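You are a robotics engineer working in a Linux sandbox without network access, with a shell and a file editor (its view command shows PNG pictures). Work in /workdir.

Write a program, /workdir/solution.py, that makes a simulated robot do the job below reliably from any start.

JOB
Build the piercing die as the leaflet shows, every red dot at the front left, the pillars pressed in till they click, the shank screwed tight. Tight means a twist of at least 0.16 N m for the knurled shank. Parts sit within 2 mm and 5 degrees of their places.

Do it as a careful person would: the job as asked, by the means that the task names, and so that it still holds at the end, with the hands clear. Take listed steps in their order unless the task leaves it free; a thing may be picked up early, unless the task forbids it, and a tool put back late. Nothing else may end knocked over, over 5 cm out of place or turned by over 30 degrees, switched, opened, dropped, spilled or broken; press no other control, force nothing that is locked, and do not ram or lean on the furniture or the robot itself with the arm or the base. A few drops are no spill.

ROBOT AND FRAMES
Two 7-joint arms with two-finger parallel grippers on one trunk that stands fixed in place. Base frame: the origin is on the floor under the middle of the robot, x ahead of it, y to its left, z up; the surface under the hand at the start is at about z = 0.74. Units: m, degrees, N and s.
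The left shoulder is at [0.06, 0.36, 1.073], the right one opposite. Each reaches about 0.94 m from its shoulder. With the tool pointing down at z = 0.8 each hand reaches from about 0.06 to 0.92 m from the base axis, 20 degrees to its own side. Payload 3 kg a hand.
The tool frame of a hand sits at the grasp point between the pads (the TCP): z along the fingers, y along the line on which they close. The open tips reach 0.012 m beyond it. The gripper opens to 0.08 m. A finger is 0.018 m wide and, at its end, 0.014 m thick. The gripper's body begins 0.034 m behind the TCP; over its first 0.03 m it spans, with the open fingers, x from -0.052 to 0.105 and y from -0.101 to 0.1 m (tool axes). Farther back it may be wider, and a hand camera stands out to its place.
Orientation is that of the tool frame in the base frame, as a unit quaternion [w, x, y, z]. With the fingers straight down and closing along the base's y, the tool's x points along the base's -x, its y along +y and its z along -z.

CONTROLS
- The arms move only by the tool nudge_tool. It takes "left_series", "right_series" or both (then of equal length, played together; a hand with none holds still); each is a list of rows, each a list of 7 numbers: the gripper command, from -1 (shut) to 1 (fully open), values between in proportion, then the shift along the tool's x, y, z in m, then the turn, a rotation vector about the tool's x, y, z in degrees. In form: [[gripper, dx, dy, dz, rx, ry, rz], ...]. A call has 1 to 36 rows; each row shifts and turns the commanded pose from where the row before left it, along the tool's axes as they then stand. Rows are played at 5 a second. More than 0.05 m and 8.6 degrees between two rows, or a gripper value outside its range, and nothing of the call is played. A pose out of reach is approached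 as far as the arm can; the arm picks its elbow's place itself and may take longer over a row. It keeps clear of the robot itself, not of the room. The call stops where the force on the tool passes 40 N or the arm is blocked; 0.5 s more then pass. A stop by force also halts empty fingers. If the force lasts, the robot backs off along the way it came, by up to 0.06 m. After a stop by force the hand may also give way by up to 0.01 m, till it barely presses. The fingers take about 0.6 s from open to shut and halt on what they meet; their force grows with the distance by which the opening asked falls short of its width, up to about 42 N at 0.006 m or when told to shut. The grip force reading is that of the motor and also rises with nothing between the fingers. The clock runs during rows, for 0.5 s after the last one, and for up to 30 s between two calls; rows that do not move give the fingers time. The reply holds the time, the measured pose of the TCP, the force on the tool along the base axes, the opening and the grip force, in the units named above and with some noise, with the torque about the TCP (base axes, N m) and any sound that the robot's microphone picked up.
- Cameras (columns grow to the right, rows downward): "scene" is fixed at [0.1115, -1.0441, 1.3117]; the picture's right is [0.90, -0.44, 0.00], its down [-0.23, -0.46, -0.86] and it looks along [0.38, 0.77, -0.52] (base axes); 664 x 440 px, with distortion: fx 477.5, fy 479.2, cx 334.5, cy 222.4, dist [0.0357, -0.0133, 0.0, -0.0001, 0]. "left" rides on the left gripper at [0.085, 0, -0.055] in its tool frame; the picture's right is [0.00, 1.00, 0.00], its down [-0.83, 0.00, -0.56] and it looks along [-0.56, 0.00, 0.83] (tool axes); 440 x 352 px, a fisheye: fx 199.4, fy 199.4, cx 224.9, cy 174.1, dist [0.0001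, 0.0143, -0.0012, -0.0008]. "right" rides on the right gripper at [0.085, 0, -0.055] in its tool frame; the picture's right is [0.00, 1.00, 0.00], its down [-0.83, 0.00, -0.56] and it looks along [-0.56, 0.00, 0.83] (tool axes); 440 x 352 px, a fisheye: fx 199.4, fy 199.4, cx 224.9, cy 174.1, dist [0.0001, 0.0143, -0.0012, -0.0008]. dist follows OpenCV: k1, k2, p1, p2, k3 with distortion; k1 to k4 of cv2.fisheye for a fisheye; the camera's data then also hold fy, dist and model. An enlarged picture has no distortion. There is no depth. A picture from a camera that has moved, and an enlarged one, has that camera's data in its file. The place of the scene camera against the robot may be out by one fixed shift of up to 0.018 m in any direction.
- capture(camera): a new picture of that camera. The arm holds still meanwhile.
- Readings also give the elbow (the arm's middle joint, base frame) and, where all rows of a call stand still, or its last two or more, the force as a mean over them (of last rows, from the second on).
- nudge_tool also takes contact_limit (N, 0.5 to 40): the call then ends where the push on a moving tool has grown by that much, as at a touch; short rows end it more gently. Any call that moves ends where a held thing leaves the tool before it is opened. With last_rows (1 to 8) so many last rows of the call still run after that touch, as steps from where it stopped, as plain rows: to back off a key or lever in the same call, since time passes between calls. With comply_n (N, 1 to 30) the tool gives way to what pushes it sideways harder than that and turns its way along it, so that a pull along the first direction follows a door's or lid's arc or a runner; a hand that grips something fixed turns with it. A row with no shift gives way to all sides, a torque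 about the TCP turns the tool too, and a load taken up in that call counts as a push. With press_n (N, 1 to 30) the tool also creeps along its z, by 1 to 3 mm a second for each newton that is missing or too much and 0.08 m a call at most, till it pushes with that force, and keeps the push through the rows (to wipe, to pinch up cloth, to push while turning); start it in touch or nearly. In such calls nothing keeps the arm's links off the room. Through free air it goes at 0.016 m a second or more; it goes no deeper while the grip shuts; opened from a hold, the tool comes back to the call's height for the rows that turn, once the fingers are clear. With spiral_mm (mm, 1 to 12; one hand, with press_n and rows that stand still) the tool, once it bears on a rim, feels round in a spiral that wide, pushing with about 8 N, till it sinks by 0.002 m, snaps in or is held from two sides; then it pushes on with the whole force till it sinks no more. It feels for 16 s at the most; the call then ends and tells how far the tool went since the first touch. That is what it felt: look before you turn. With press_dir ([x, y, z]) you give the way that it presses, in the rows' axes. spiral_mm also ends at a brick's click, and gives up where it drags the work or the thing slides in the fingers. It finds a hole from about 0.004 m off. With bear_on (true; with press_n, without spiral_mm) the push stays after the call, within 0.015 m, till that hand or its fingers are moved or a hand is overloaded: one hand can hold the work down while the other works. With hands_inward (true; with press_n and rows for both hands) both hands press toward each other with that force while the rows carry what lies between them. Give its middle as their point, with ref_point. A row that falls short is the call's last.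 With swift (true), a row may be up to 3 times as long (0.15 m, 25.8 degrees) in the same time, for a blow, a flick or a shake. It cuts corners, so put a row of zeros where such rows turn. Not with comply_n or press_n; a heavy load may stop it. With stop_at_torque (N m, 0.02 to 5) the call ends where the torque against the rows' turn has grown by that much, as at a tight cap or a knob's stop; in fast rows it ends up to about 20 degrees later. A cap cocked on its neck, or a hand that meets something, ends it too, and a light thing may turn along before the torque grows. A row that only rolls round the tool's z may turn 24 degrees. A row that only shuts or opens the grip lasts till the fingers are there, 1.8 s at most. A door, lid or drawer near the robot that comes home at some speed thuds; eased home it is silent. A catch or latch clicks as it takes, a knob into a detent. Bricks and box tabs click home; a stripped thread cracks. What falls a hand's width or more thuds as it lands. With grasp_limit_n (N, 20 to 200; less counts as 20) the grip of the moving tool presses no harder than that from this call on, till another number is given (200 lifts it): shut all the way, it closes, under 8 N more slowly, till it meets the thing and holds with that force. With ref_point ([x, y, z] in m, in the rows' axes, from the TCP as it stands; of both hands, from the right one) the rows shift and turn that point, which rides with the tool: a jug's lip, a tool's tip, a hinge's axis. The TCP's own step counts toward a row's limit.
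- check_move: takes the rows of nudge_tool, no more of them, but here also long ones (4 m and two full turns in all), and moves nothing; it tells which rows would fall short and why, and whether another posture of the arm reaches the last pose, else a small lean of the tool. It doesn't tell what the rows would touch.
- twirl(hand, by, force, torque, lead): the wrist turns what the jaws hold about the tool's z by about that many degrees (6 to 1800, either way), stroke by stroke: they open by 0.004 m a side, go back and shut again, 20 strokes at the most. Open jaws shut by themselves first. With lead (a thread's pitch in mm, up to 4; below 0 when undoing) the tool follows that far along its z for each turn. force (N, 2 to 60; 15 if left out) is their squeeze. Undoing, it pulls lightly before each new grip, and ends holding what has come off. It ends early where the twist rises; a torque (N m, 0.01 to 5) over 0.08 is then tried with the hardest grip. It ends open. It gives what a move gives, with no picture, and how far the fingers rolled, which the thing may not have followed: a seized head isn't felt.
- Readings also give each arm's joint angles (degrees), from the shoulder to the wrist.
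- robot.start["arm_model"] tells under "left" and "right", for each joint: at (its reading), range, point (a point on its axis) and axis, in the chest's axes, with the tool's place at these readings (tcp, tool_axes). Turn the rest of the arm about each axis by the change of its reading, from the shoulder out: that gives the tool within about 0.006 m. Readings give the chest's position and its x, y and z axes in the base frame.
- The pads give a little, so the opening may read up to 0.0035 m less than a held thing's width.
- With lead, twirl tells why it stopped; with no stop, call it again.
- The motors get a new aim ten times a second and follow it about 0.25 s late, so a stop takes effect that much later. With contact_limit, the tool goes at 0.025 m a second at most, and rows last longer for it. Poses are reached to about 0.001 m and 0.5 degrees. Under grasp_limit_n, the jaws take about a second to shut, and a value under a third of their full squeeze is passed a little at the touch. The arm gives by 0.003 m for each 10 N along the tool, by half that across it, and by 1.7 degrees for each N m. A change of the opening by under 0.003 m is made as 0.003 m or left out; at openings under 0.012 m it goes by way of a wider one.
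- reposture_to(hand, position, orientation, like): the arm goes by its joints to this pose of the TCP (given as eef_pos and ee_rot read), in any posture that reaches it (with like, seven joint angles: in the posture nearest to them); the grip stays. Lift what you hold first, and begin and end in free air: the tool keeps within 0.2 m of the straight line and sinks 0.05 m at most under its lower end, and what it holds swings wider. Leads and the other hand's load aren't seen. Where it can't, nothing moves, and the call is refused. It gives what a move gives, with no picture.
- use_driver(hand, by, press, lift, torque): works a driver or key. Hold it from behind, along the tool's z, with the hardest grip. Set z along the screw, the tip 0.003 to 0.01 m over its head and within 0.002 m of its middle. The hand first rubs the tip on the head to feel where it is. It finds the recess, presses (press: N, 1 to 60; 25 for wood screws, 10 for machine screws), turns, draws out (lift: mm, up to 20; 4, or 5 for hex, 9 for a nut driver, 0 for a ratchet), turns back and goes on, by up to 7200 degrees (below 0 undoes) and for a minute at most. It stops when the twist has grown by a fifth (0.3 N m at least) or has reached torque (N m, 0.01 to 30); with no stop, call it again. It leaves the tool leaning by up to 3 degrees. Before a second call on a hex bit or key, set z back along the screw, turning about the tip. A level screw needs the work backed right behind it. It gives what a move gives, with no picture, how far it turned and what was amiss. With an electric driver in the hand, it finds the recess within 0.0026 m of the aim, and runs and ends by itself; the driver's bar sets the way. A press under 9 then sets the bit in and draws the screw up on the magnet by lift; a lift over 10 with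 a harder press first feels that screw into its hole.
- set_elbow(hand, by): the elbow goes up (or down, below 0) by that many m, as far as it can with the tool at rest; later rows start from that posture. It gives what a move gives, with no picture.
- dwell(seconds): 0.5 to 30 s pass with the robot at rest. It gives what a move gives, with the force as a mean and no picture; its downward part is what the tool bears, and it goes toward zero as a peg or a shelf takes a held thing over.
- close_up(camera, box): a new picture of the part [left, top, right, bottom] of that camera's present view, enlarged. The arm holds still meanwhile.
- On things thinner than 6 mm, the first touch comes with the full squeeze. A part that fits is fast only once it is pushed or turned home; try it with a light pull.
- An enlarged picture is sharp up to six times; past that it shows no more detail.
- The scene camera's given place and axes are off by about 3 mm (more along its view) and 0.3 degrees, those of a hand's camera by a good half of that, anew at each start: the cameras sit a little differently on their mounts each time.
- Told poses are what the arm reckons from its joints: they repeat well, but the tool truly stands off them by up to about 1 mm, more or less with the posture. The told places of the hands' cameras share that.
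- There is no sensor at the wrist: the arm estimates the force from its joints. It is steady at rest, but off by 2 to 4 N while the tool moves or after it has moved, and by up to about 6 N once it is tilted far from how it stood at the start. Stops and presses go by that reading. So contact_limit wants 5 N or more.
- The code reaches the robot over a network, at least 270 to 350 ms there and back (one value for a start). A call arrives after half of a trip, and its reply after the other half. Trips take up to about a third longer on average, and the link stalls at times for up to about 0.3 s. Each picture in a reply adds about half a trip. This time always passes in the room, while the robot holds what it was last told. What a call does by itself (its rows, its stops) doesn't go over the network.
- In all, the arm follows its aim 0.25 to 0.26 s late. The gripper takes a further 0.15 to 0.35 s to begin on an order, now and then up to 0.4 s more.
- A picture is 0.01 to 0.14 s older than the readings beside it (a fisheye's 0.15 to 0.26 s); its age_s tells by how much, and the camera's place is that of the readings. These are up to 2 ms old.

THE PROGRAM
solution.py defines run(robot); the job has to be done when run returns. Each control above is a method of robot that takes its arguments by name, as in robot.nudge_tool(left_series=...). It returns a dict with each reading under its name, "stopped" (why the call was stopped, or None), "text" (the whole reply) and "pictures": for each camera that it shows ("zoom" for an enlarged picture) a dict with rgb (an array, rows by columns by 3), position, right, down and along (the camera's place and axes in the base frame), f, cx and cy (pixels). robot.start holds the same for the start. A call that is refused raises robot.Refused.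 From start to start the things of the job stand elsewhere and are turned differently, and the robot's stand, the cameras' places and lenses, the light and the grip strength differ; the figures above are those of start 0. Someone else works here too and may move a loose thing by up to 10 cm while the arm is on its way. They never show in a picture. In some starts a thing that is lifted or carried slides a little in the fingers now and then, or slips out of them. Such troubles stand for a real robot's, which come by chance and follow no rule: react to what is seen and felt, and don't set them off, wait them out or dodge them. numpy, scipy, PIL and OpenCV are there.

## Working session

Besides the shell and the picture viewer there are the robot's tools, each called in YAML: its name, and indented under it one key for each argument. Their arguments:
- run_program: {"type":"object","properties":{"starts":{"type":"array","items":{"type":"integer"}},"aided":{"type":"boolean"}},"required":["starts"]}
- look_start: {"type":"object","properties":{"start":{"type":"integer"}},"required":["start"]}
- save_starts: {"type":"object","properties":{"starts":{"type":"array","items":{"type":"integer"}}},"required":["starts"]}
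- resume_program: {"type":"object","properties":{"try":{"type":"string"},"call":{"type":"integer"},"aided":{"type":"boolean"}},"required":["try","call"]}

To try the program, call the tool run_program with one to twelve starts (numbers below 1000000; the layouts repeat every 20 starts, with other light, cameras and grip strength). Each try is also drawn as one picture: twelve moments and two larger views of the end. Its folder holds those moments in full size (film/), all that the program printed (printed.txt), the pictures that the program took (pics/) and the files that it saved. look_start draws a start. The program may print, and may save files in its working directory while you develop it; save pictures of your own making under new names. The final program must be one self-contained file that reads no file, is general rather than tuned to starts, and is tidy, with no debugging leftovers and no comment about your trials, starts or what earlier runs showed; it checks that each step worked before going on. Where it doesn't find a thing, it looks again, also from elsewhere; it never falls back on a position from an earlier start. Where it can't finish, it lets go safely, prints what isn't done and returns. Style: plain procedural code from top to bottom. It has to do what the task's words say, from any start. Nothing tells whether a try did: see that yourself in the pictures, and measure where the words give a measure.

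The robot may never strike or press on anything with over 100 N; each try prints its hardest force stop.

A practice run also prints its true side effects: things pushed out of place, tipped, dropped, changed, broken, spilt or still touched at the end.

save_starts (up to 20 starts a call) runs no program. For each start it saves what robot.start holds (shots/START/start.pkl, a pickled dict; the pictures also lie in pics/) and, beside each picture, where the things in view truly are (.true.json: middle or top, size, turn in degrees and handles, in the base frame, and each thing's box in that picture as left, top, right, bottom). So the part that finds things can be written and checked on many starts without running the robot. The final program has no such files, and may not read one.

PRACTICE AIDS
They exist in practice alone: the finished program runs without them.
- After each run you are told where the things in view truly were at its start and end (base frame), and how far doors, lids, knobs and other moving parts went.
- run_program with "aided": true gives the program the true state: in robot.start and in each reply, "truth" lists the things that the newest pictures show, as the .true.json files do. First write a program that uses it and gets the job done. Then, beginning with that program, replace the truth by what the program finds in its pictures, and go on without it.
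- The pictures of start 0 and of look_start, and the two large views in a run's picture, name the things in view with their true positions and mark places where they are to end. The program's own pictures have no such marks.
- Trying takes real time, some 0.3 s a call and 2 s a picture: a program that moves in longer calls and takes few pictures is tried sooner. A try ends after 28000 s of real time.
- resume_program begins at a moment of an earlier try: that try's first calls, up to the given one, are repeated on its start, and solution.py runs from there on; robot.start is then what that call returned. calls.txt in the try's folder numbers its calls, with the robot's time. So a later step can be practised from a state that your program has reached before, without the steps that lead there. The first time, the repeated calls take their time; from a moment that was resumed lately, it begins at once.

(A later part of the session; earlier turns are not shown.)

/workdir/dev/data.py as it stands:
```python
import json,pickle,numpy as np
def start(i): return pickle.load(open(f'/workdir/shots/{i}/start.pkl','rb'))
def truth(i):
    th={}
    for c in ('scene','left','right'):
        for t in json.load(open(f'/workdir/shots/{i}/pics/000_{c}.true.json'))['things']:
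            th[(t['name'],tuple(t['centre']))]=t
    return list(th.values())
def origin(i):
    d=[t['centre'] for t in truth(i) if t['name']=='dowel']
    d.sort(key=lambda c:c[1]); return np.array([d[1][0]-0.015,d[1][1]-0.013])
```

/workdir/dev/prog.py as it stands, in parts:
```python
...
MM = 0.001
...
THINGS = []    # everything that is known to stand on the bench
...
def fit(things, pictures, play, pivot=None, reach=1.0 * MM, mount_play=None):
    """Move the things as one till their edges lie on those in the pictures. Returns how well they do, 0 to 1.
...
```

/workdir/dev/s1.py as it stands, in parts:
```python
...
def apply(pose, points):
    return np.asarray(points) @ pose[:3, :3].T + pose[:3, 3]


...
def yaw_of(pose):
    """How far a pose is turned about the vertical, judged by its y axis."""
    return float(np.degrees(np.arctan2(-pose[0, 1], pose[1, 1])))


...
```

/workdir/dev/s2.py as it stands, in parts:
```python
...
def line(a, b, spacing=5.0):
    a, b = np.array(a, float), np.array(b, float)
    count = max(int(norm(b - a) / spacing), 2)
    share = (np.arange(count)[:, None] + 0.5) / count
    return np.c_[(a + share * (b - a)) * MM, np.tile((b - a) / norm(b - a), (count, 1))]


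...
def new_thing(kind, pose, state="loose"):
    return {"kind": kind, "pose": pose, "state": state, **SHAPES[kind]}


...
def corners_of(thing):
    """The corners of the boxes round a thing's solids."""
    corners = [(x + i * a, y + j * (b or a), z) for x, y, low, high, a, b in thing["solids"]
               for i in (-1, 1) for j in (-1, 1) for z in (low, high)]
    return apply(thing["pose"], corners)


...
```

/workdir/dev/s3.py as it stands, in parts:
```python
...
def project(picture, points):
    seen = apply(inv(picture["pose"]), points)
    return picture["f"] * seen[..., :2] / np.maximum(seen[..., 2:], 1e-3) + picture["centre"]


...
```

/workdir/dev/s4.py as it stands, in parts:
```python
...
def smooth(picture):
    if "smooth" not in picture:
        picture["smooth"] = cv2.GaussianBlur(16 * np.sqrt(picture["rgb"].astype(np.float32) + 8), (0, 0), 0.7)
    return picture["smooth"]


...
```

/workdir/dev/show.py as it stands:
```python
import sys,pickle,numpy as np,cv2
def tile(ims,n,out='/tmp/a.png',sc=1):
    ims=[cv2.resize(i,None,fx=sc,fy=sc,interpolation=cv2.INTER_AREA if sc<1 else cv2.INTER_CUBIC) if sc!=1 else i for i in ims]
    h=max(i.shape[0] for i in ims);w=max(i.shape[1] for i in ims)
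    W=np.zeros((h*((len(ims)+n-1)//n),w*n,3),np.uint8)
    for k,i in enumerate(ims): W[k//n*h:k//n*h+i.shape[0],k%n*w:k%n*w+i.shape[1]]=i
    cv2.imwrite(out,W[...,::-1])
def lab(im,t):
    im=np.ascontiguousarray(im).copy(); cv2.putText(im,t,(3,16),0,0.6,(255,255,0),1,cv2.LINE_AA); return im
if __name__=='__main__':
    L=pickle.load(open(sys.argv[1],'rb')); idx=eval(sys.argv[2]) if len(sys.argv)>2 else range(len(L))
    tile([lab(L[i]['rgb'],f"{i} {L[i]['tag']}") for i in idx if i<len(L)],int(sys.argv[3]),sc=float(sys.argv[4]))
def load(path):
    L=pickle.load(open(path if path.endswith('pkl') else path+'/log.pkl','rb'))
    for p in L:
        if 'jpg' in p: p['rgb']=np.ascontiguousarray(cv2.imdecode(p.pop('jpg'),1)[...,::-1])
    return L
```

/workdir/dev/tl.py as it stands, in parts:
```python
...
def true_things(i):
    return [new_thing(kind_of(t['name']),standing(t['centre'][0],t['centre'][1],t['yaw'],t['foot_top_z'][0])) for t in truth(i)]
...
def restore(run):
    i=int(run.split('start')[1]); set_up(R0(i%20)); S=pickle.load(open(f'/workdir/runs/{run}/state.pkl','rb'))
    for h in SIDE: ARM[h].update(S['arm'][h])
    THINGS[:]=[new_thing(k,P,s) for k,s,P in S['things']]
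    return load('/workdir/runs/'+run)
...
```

View /tmp/a.png

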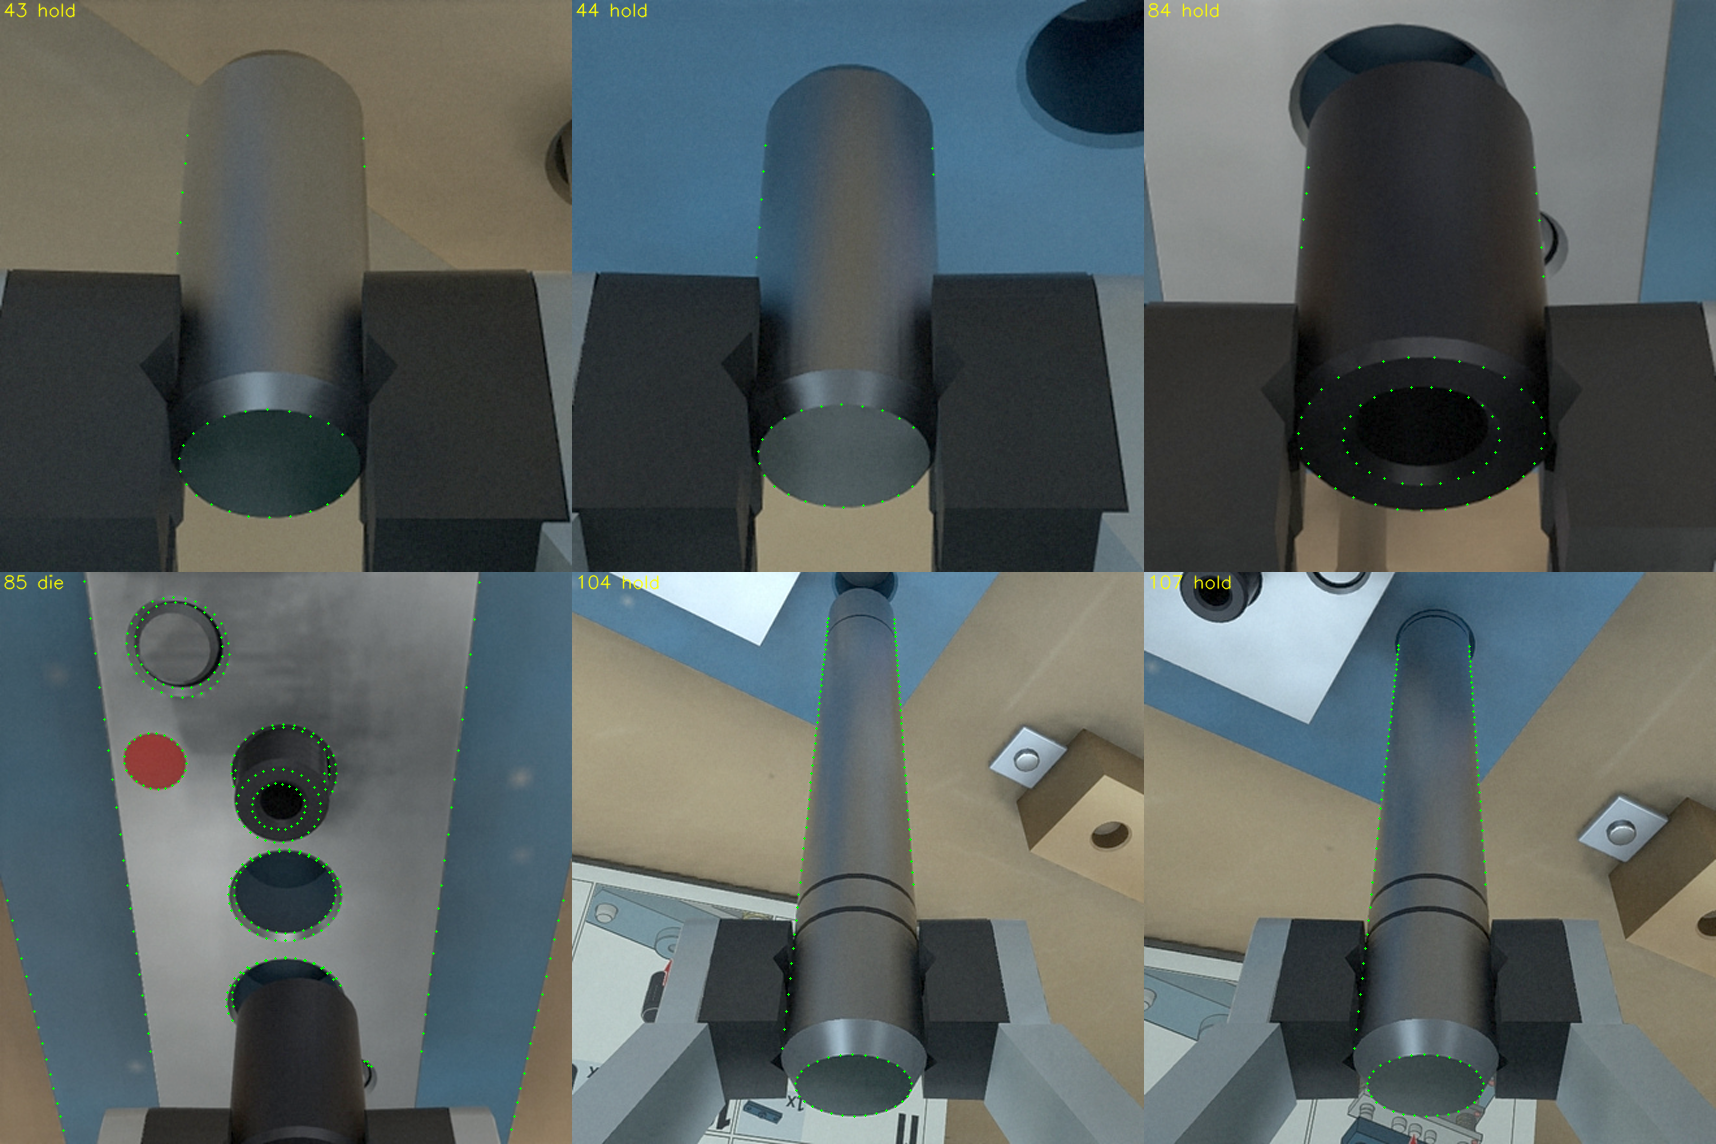

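```bash
cd /workdir/dev; cat > prof.py <<'E'
from tl import *
def profile(p,t,r,zs):
    eye=apply(inv(t['pose']),p['pose'][:3,3]); a=np.arctan2(eye[1],eye[0])
    out=0
    for da in (-.25,-.12,0,.12,.25):
        pts=np.c_[np.full(len(zs),r*np.cos(a+da)),np.full(len(zs),r*np.sin(a+da)),zs]*MM
        out=out+cv2.remap(smooth(p),project(p,apply(t['pose'],pts))[None].astype(np.float32),None,cv2.INTER_CUBIC)[0]/5
    g=norm(out[2:]-out[:-2],axis=1); z=zs[1:-1]
    k=[i for i in range(1,len(g)-1) if g[i]>=g[i-1] and g[i]>g[i+1] and g[i]>max(.12*g.max(),.8)]
    return [(round(float(z[i]),1),round(float(g[i]),1)) for i in k]
def held(p):
    k,s,P=[t for t in p['things'] if t[1]=='held'][0]
    t=new_thing(k,P,s); THINGS[:]=[t]
    fit([t],[p],[1,1,1,.3,.5,.3],pivot=p['tool']); return t
if __name__=='__main__':
    L=restore('012_start0')
    for i in (43,44,54,74,84,94,103,104,107,108):
        t=held(L[i]); print(i,t['kind'],profile(L[i],t,t['radius']/MM,np.arange(-8,t['height']/MM+3,.1)))
E
python3 prof.py
```

```text
43 dowel [(-4.4, 179.2), (0.7, 30.4), (26.3, 27.7), (28.7, 100.9)]
44 dowel [(-6.3, 172.6), (0.8, 40.6), (28.7, 25.4)]
54 dowel [(-7.3, 171.2), (1.1, 29.3), (26.4, 21.2), (28.7, 35.0)]
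74 small button [(-4.3, 183.8), (0.5, 77.7), (26.6, 42.2)]
84 medium button [(-7.2, 133.7), (-6.9, 193.3), (-4.0, 24.3), (-3.6, 23.3), (-3.3, 23.5), (25.2, 30.3), (26.7, 46.0)]
94 large button [(-4.2, 3.0), (-3.5, 3.3), (-2.5, 5.6), (-0.4, 3.0), (13.7, 2.5), (19.9, 2.6), (24.9, 8.0), (27.0, 20.8), (28.3, 3.2)]
103 pillar [(18.2, 8.8), (18.4, 8.9), (103.7, 37.9), (104.6, 36.1), (109.8, 38.5), (110.7, 38.3), (126.7, 17.7), (131.2, 65.3)]
104 pillar [(0.9, 12.5), (18.4, 9.5), (103.8, 40.2), (104.7, 39.8), (109.8, 40.3), (110.8, 40.5), (126.8, 32.1), (131.2, 74.8)]
107 pillar [(13.7, 8.3), (15.0, 7.2), (17.0, 8.5), (18.4, 8.8), (18.6, 8.5), (103.8, 39.9), (104.7, 39.2), (109.8, 40.1), (110.8, 40.1), (126.7, 26.2), (131.2, 57.4)]
108 pillar [(-7.8, 48.7), (-6.5, 7.2), (14.3, 7.4), (14.6, 7.1), (17.1, 9.6), (18.4, 9.3), (103.8, 36.4), (104.7, 37.7), (109.8, 41.5), (110.8, 41.2), (126.7, 28.4), (131.2, 53.6)]
```

```bash
cd /workdir; cut -c1-150 runs/012_start0/moves.txt | sed -n 18,100p | awk '{ $NF=""; print }' | sed 's/T \[[^]]*\]//' | cut -c1-110
```

```text
67.0 right {} err [-0.5 -0.6 0.1] F [-0.7, -0.7, -0.1]  w 0.08 
70.5 right {} err [-0.9 -0.5 -0.1] F [-1.3, -1.7, 1.3]  w 0.08 
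75.8 right {} err [-0.3 0.6 0.3] F [-0.7, 1.3, 0.6]  w 0.08 
83.7 left {} err [ 2.2 -0.1 -0.5] F [0.2, -0.2, -0.6]  w 0.08 
88.8 left {} err [ 2.1 -0.1 -0.4] F [0.0, 0.8, -1.0]  w 0.08 
94.0 left {} err [ 2.1 0.2 -0.4] F [0.3, 0.1, -0.8]  w 0.08 
96.6 left {} err [ 2.8 0.5 -0.5] F [-2.1, 0.6, -1.6]  w 0.08 
101.8 left {} err [ 2.8 0.2 -0.4] F [-0.5, 0.8, -0.5]  w 0.08 
107.0 left {} err [ 2.7 -0.4 -0.6] F [-0.6, -0.4, -2.1]  w 0.08 
115.8 left {} err [-0.1 0. -1.4] F [0.5, -1.0, -2.5]  w 0.08 
121.5 right {} err [ 0.1 0.2 -0.9] F [-1.8, -0.9, 0.9]  w 0.08 
126.8 right {} err [-0.2 0.2 -1. ] F [0.5, -1.5, 0.2]  w 0.08 
132.0 right {} err [-0.1 0.3 -0.8] F [0.0, -1.4, 0.1]  w 0.08 
134.6 right {} err [-0. -0. -0.9] F [-0.3, 0.1, 0.5]  w 0.08 
139.7 right {} err [ 0.4 -0.5 -0.9] F [-0.9, -0.5, 0.4]  w 0.08 
144.9 right {} err [ 0.2 -0. -0.5] F [-0.6, -0.8, 0.0]  w 0.08 
161.4 right {} err [ 0.6 -0. -0.1] F [0.3, -1.6, 0.7]  w 0.0304 
163.6 right {} err [ 0.2 -0.1 -1. ] F [-0.3, 0.1, 0.1]  w 0.0304 
165.8 right {'contact_limit': 8} err [ 0.5 0.1 -0.8] F [-1.6, 0.1, 0.8]  w 0.0304 
167.7 right {} err [ 0.4 0. -0.8] F [-1.6, 0.1, 0.9]  w 0.0104 
170.1 right {} err [ 0.6 0.4 -1. ] F [0.1, -2.2, 0.2]  w 0.0104 
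173.1 right {} err [-0.4 0.4 -1. ] F [-1.0, -0.9, 1.4]  w 0.0104 
175.8 right {} err [ 0.1 0.3 -1.2] F [-1.6, -1.0, 0.5]  w 0.0104 
178.0 right {'contact_limit': 10} err [ 0.3 -0.2 -0.5] F [-0.6, -1.9, 3.2]  w 0.0104 
180.2 right {} err [ 0.4 0.5 -1.1] F [-1.0, -0.9, 1.6]  w 0.0208 
182.1 right {} err [ 0.1 0.7 -0.7] F [-0.4, -0.9, 1.1]  w 0.0208 
184.2 right {} err [-0.6 0.4 -1.2] F [-1.5, 0.5, 2.4]  w 0.0208 
189.6 right {} err [ 0.3 0.4 -1.5] F [0.5, -1.3, 0.7]  w 0.0296 
191.8 right {} err [ 0. 0.6 -1.3] F [0.1, -1.6, 0.4]  w 0.0296 
194.0 right {'contact_limit': 8} err [ 0.8 0.3 -1. ] F [-0.5, 0.3, 0.7]  w 0.0296 
195.9 right {} err [ 0.7 0.3 -0.9] F [-0.4, 0.4, 0.7]  w 0.0108 
198.2 right {} err [ 0.3 0.4 -1.4] F [-0.3, -0.7, 0.4]  w 0.0108 
203.7 right {} err [-0.1 0.9 -2. ] F [0.3, -0.1, 0.5]  w 0.0108 
206.4 right {} err [-0.1 0.3 -1.5] F [-0.8, -0.2, 1.6]  w 0.0108 
208.6 right {'contact_limit': 10} err [-0.7 -0.2 -0.5] F [-1.2, -1.4, 4.0]  w 0.0108 
210.8 right {} err [-0.6 -0.1 -1.4] F [0.0, -1.0, 1.2]  w 0.02 
212.7 right {} err [-0.2 -0.1 -2. ] F [-1.7, -1.5, 0.0]  w 0.02 
214.8 right {} err [-0.5 -0.1 -1.9] F [-0.1, -0.9, 0.5]  w 0.02 
218.4 right {} err [ 0. -0.2 -2.5] F [-0.8, -1.2, 1.1]  w 0.072 
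220.6 right {} err [-0.2 0.9 -2.5] F [-0.4, -1.6, 0.3]  w 0.072 
222.9 right {'contact_limit': 8} err [ 0.5 0.7 -2.8] F [-0.5, -1.0, 0.4]  w 0.072 
224.8 right {} err [ 0.3 0.5 -2.7] F [-1.6, -0.8, 0.4]  w 0.0536 
227.2 right {} err [-0.2 0. -2.2] F [-0.4, -1.9, -6.5]  w 0.0536 
232.4 right {} err [-0.2 -0.1 -1.9] F [-0.3, -0.6, -4.7]  w 0.0536 
235.2 right {} err [-0.1 -0.1 -1.8] F [-1.2, -0.4, -4.6]  w 0.0536 
237.4 right {'contact_limit': 10} err [-0.3 0.1 -1.6] F [-1.4, -1.4, -2.9]  w 0.0536 
239.8 right {} err [-0.3 -0. -1.6] F [-1.2, -1.4, 1.9]  w 0.0616 
241.7 right {} err [-0.8 -0.3 -2.5] F [-1.2, -1.4, 1.1]  w 0.0616 
243.8 right {} err [-0.8 0.5 -1.9] F [-0.9, -0.5, 0.5]  w 0.0616 
250.6 right {} err [-0.5 1. -2.9] F [-0.7, 0.5, 0.8]  w 0.0616 
258.8 left {} err [134.2 148.7 37.6] F [0.5, 1.3, -0.2]  w 0.0324 
261.2 left {} err [ 3.2 -0.8 1.1] F [0.1, -0.6, -2.5]  w 0.0324 
263.4 left {} err [ 3.5 -0.7 0.7] F [-2.2, 0.8, -1.3]  w 0.0324 
265.6 left {'contact_limit': 8} err [ 3.7 -0.2 0.8] F [1.4, 0.8, 0.4]  w 0.0324 
267.7 left {} err [ 3.6 -0.1 0.6] F [1.6, 0.9, 0.2]  w 0.0128 
270.1 left {} err [ 3.3 -0.7 0.5] F [0.5, 0.2, -2.3]  w 0.0128 
273.1 left {} err [3.2 0.1 0.6] F [-0.6, -0.4, -0.8]  w 0.0128 
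276.0 left {} err [3.1 0.5 0.2] F [-0.1, -0.4, -1.6]  w 0.0128 
278.4 left {'contact_limit': 10} err [ 4.2 0.6 13.4] F [0.1, -1.3, -1.2]  w 0.0128 stopped in row 5 (left hand
280.8 left {} err [2.4 0.4 0.1] F [0.7, -0.5, -2.3]  w 0.0216 
282.6 left {} err [ 2.8 0.4 -0.4] F [-0.6, -0.7, -1.9]  w 0.0216 
284.8 left {} err [ 2.5 -0.1 0.1] F [-1.0, 0.7, -1.9]  w 0.0216 
289.9 left {} err [ 2.2 -0.2 -0.2] F [0.3, 1.1, -1.7]  w 0.0348 
292.1 left {} err [ 2.7 0.4 -0.3] F [-1.2, 1.4, -0.6]  w 0.0348 
294.3 left {'contact_limit': 8} err [ 2.6 0.1 -0.1] F [-2.0, 2.1, -1.6]  w 0.0348 
296.2 left {} err [3. 0.1 0.1] F [-2.1, 1.6, -1.3]  w 0.016 
298.6 left {} err [ 2.9 0.2 -0.7] F [-1.7, 0.4, -2.0]  w 0.016 
302.0 left {} err [2.5 1. 0.5] F [-1.2, 1.3, -1.2]  w 0.016 
304.8 left {} err [2.1 0.4 0.1] F [-0.3, 3.4, -0.3]  w 0.016 
307.1 left {'contact_limit': 10} err [ 3.1 0.3 13.6] F [-0.2, -1.4, -1.5]  w 0.016 stopped in row 5 (left hand
309.3 left {} err [2.7 0.5 0. ] F [-0.2, -1.0, -1.4]  w 0.0248 
311.2 left {} err [ 2.9 0.8 -0.2] F [0.3, 0.4, -2.0]  w 0.0248 
313.4 left {} err [ 2.6 -0.1 -0.3] F [-0.4, 0.9, -0.5]  w 0.0248 
324.9 left {} err [22.4 -6.1 -6.6] F [-0.4, -0.1, -2.4]  w 0.0248 
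325.9 left {} err [4.6 0.5 0. ] F [0.2, -0.6, -2.1]  w 0.0248 
329.4 right {} err [-0.7 0.1 -2.7] F [-0.5, -0.8, -0.6]  w 0.0376 
331.6 right {} err [-0.2 0.3 -3.1] F [-0.7, -1.6, -0.2]  w 0.0376 
333.6 right {'contact_limit': 8} err [-0.6 -0. -2.8] F [-0.5, -1.1, 0.1]  w 0.0376 
335.5 right {} err [-0.5 -0. -2.7] F [-0.4, -1.0, 0.1]  w 0.0188 
337.8 right {} err [-0.4 0.5 -3. ] F [0.9, -0.5, -1.0]  w 0.0188 
344.2 right {} err [-0.3 -0.1 -3.1] F [0.2, -0.7, 0.6]  w 0.0188 
346.9 right {} err [-0.8 -0.3 -3.1] F [-0.8, -0.8, 2.5]  w 0.0188 
349.1 right {'contact_limit': 10} err [-0.9 -0.5 -3.5] F [-3.5, 1.9, 2.1]  w 0.0188 
```

```bash
cd /workdir/dev; cat > /tmp/q.py <<'E'
import sys; sys.path.insert(0,'/workdir/dev')
from tl import *
L=restore('012_start0')
for p in L[40:70:2]+L[70:90:2]+L[90:112:2]: 
    z=p['tool'][:3,2]; print(p['n'],p['hand'],p.get('tag'),np.degrees(z[:2]).round(2),round(yaw_of(p['tool']),2))
E
python3 /tmp/q.py
```

```text
40 right hover dowel [-0.22 -0.04] 44.97
42 right hold [-0.21 -0.05] 44.94
44 right hold [-0.18  0.21] 14.99
46 right die [-0.19  0.22] 14.98
48 right None [-0.13  0.09] 14.47
50 right hover dowel [0.4  0.18] -60.14
52 right hold [0.27 0.04] -60.09
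54 right hold [-0.14  0.11] 14.82
56 right die [-0.13  0.09] 14.8
58 right None [-0.11  0.14] 14.8
60 right hover die block [-7.5  -2.18] 15.62
62 right hold [-7.93 -1.9 ] 15.15
64 right hold [-0.33 -8.22] 89.33
66 right die [-0.32 -8.22] 89.35
68 right None [-0.34 -8.25] 89.75
70 left hover small button [0.02 0.24] -29.61
72 left hold [ 0.17 -0.17] -29.98
74 left hold [-0.07 -0.04] -44.36
76 left die [ 0.36 -0.25] -44.36
78 left None [ 0.03 -0.1 ] -44.86
80 left hover medium button [0.14 0.06] -74.86
82 left hold [0.15 0.05] -74.87
84 left hold [0.29 0.01] -89.81
86 left die [ 0.29 -0.01] -89.79
88 left None [-0.2   0.17] -89.8
90 right hover large button [-13.63   7.81] -30.1
92 right hold [-13.41   8.21] -30.09
94 right hold [ -0.18 -15.82] 89.6
96 right die [ -0.17 -15.84] 89.6
98 right None [ -0.61 -15.76] 90.06
100 right hover pillar [ 0.05 -0.1 ] 45.22
102 right hold [-0.24 -0.01] 44.91
104 right hold [-0.17 -0.27] 29.81
106 right die [-0.17 -0.28] 29.79
108 right hold [0.2  0.21] 29.85
110 right after [0.23 0.26] 29.85
```

```bash
cd /workdir/dev; cat tp.py; cat > /tmp/q.py <<'E'
import sys; sys.path.insert(0,'/workdir/dev')
from tl import *
im=np.full((500,1400,3),255,np.uint8)
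for i in range(20):
    o=origin(i)-[0.04-0.015,0.285-0.032-0.013]
    d=[t['centre'] for t in truth(i) if t['name']=='dowel']; d.sort(key=lambda c:c[1])
    o=np.array([d[1][0]-0.039,d[1][1]-0.253]); print(i,o.round(3),end='; ')
    for t in true_things(i):
        c=corners_of(t)[:,:2]-o
        pts=np.c_[700-c[:,1]*1000,200-c[:,0]*1000].astype(np.int32)
        cv2.polylines(im,[cv2.convexHull(pts)],True,(0,0,255) if not t['round'] else (0,0,0),1)
for y in range(-6,7): cv2.line(im,(700+y*100,0),(700+y*100,500),(200,200,200))
for x in range(-2,4): cv2.line(im,(0,200+x*100),(1400,200+x*100),(200,200,200))
cv2.imwrite('/tmp/a.png',im)
E
python3 /tmp/q.py
```

```text
from tl import *
import time
def world(i):
    set_up(R0(i)); T=true_things(i); d=sorted([t['pose'][:3,3] for t in T if t['kind']=='dowel'],key=lambda c:c[1])[1]; x,y=d[0]-.04,d[1]-.253
    LE=[(195,9,15),(195,24,-3),(201,12,-7),(225,21,2),(213,72,-15),(198,105,6),(126,111,8),(171,24,1),(186,66,-3),(180,-111,4),(195,-87,0),(189,120,4),(192,-123,3),(210,57,14),(207,-57,-2),(171,60,9),(177,9,-3),(186,48,4),(204,-9,-1),(195,111,-2)][i]
    T+=[new_thing('lower shoe',standing(x,y,-90),'fixed'),new_thing('leaflet',standing(x+LE[0]*MM,y+LE[1]*MM,LE[2])@turn('y',30),'fixed')]
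    T+=[new_thing('rack',standing(x+.04,y+s*.285,90*s),'fixed') for s in(1,-1)]
    T+=[new_thing(k,standing(x+.04,y+dy,0,TABLE+IN_RACK[k]-SHAPES[k]['height'])) for k,dy in(('pillar',.307),('pillar',.363),('shank',-.359))]
    THINGS[:]=T
if __name__=='__main__':
  for i in eval(sys.argv[1]):
    world(i); t0=time.time()
    for step in STEPS:
        plans=[plan_for(t,seat_of(step),(step[4]-step[3]+30)*MM) for t in known(step[0],'loose')]
        p=min(filter(None,plans),key=lambda p:p['cost'],default=None)
        t=p['thing'] if p else known(step[0],'loose')[0]
        if not p or p['cost']>float(sys.argv[2]): print(i,step[0],t['pose'][:2,3].round(2),DEBUG_plan(p)[:-10] if p else None,flush=True)
        t['pose']=seat_of(step); t['state']='fitted'
    print(i,'time',round(time.time()-t0))
0 [ 0.526 -0.24 ]; 1 [ 0.576 -0.19 ]; 2 [ 0.576 -0.19 ]; 3 [ 0.626 -0.29 ]; 4 [ 0.626 -0.14 ]; 5 [ 0.676 -0.24 ]; 6 [ 0.526 -0.29 ]; 7 [ 0.676 -0.19 ]; 8 [ 0.476 -0.09 ]; 9 [ 0.476 -0.24 ]; 10 [ 0.626 -0.24 ]; 11 [ 0.526 -0.14 ]; 12 [ 0.676 -0.19 ]; 13 [ 0.526 -0.29 ]; 14 [ 0.626 -0.14 ]; 15 [ 0.576 -0.14 ]; 16 [ 0.526 -0.09 ]; 17 [ 0.576 -0.09 ]; 18 [ 0.576 -0.24 ]; 19 [ 0.476 -0.24 ]; 
```

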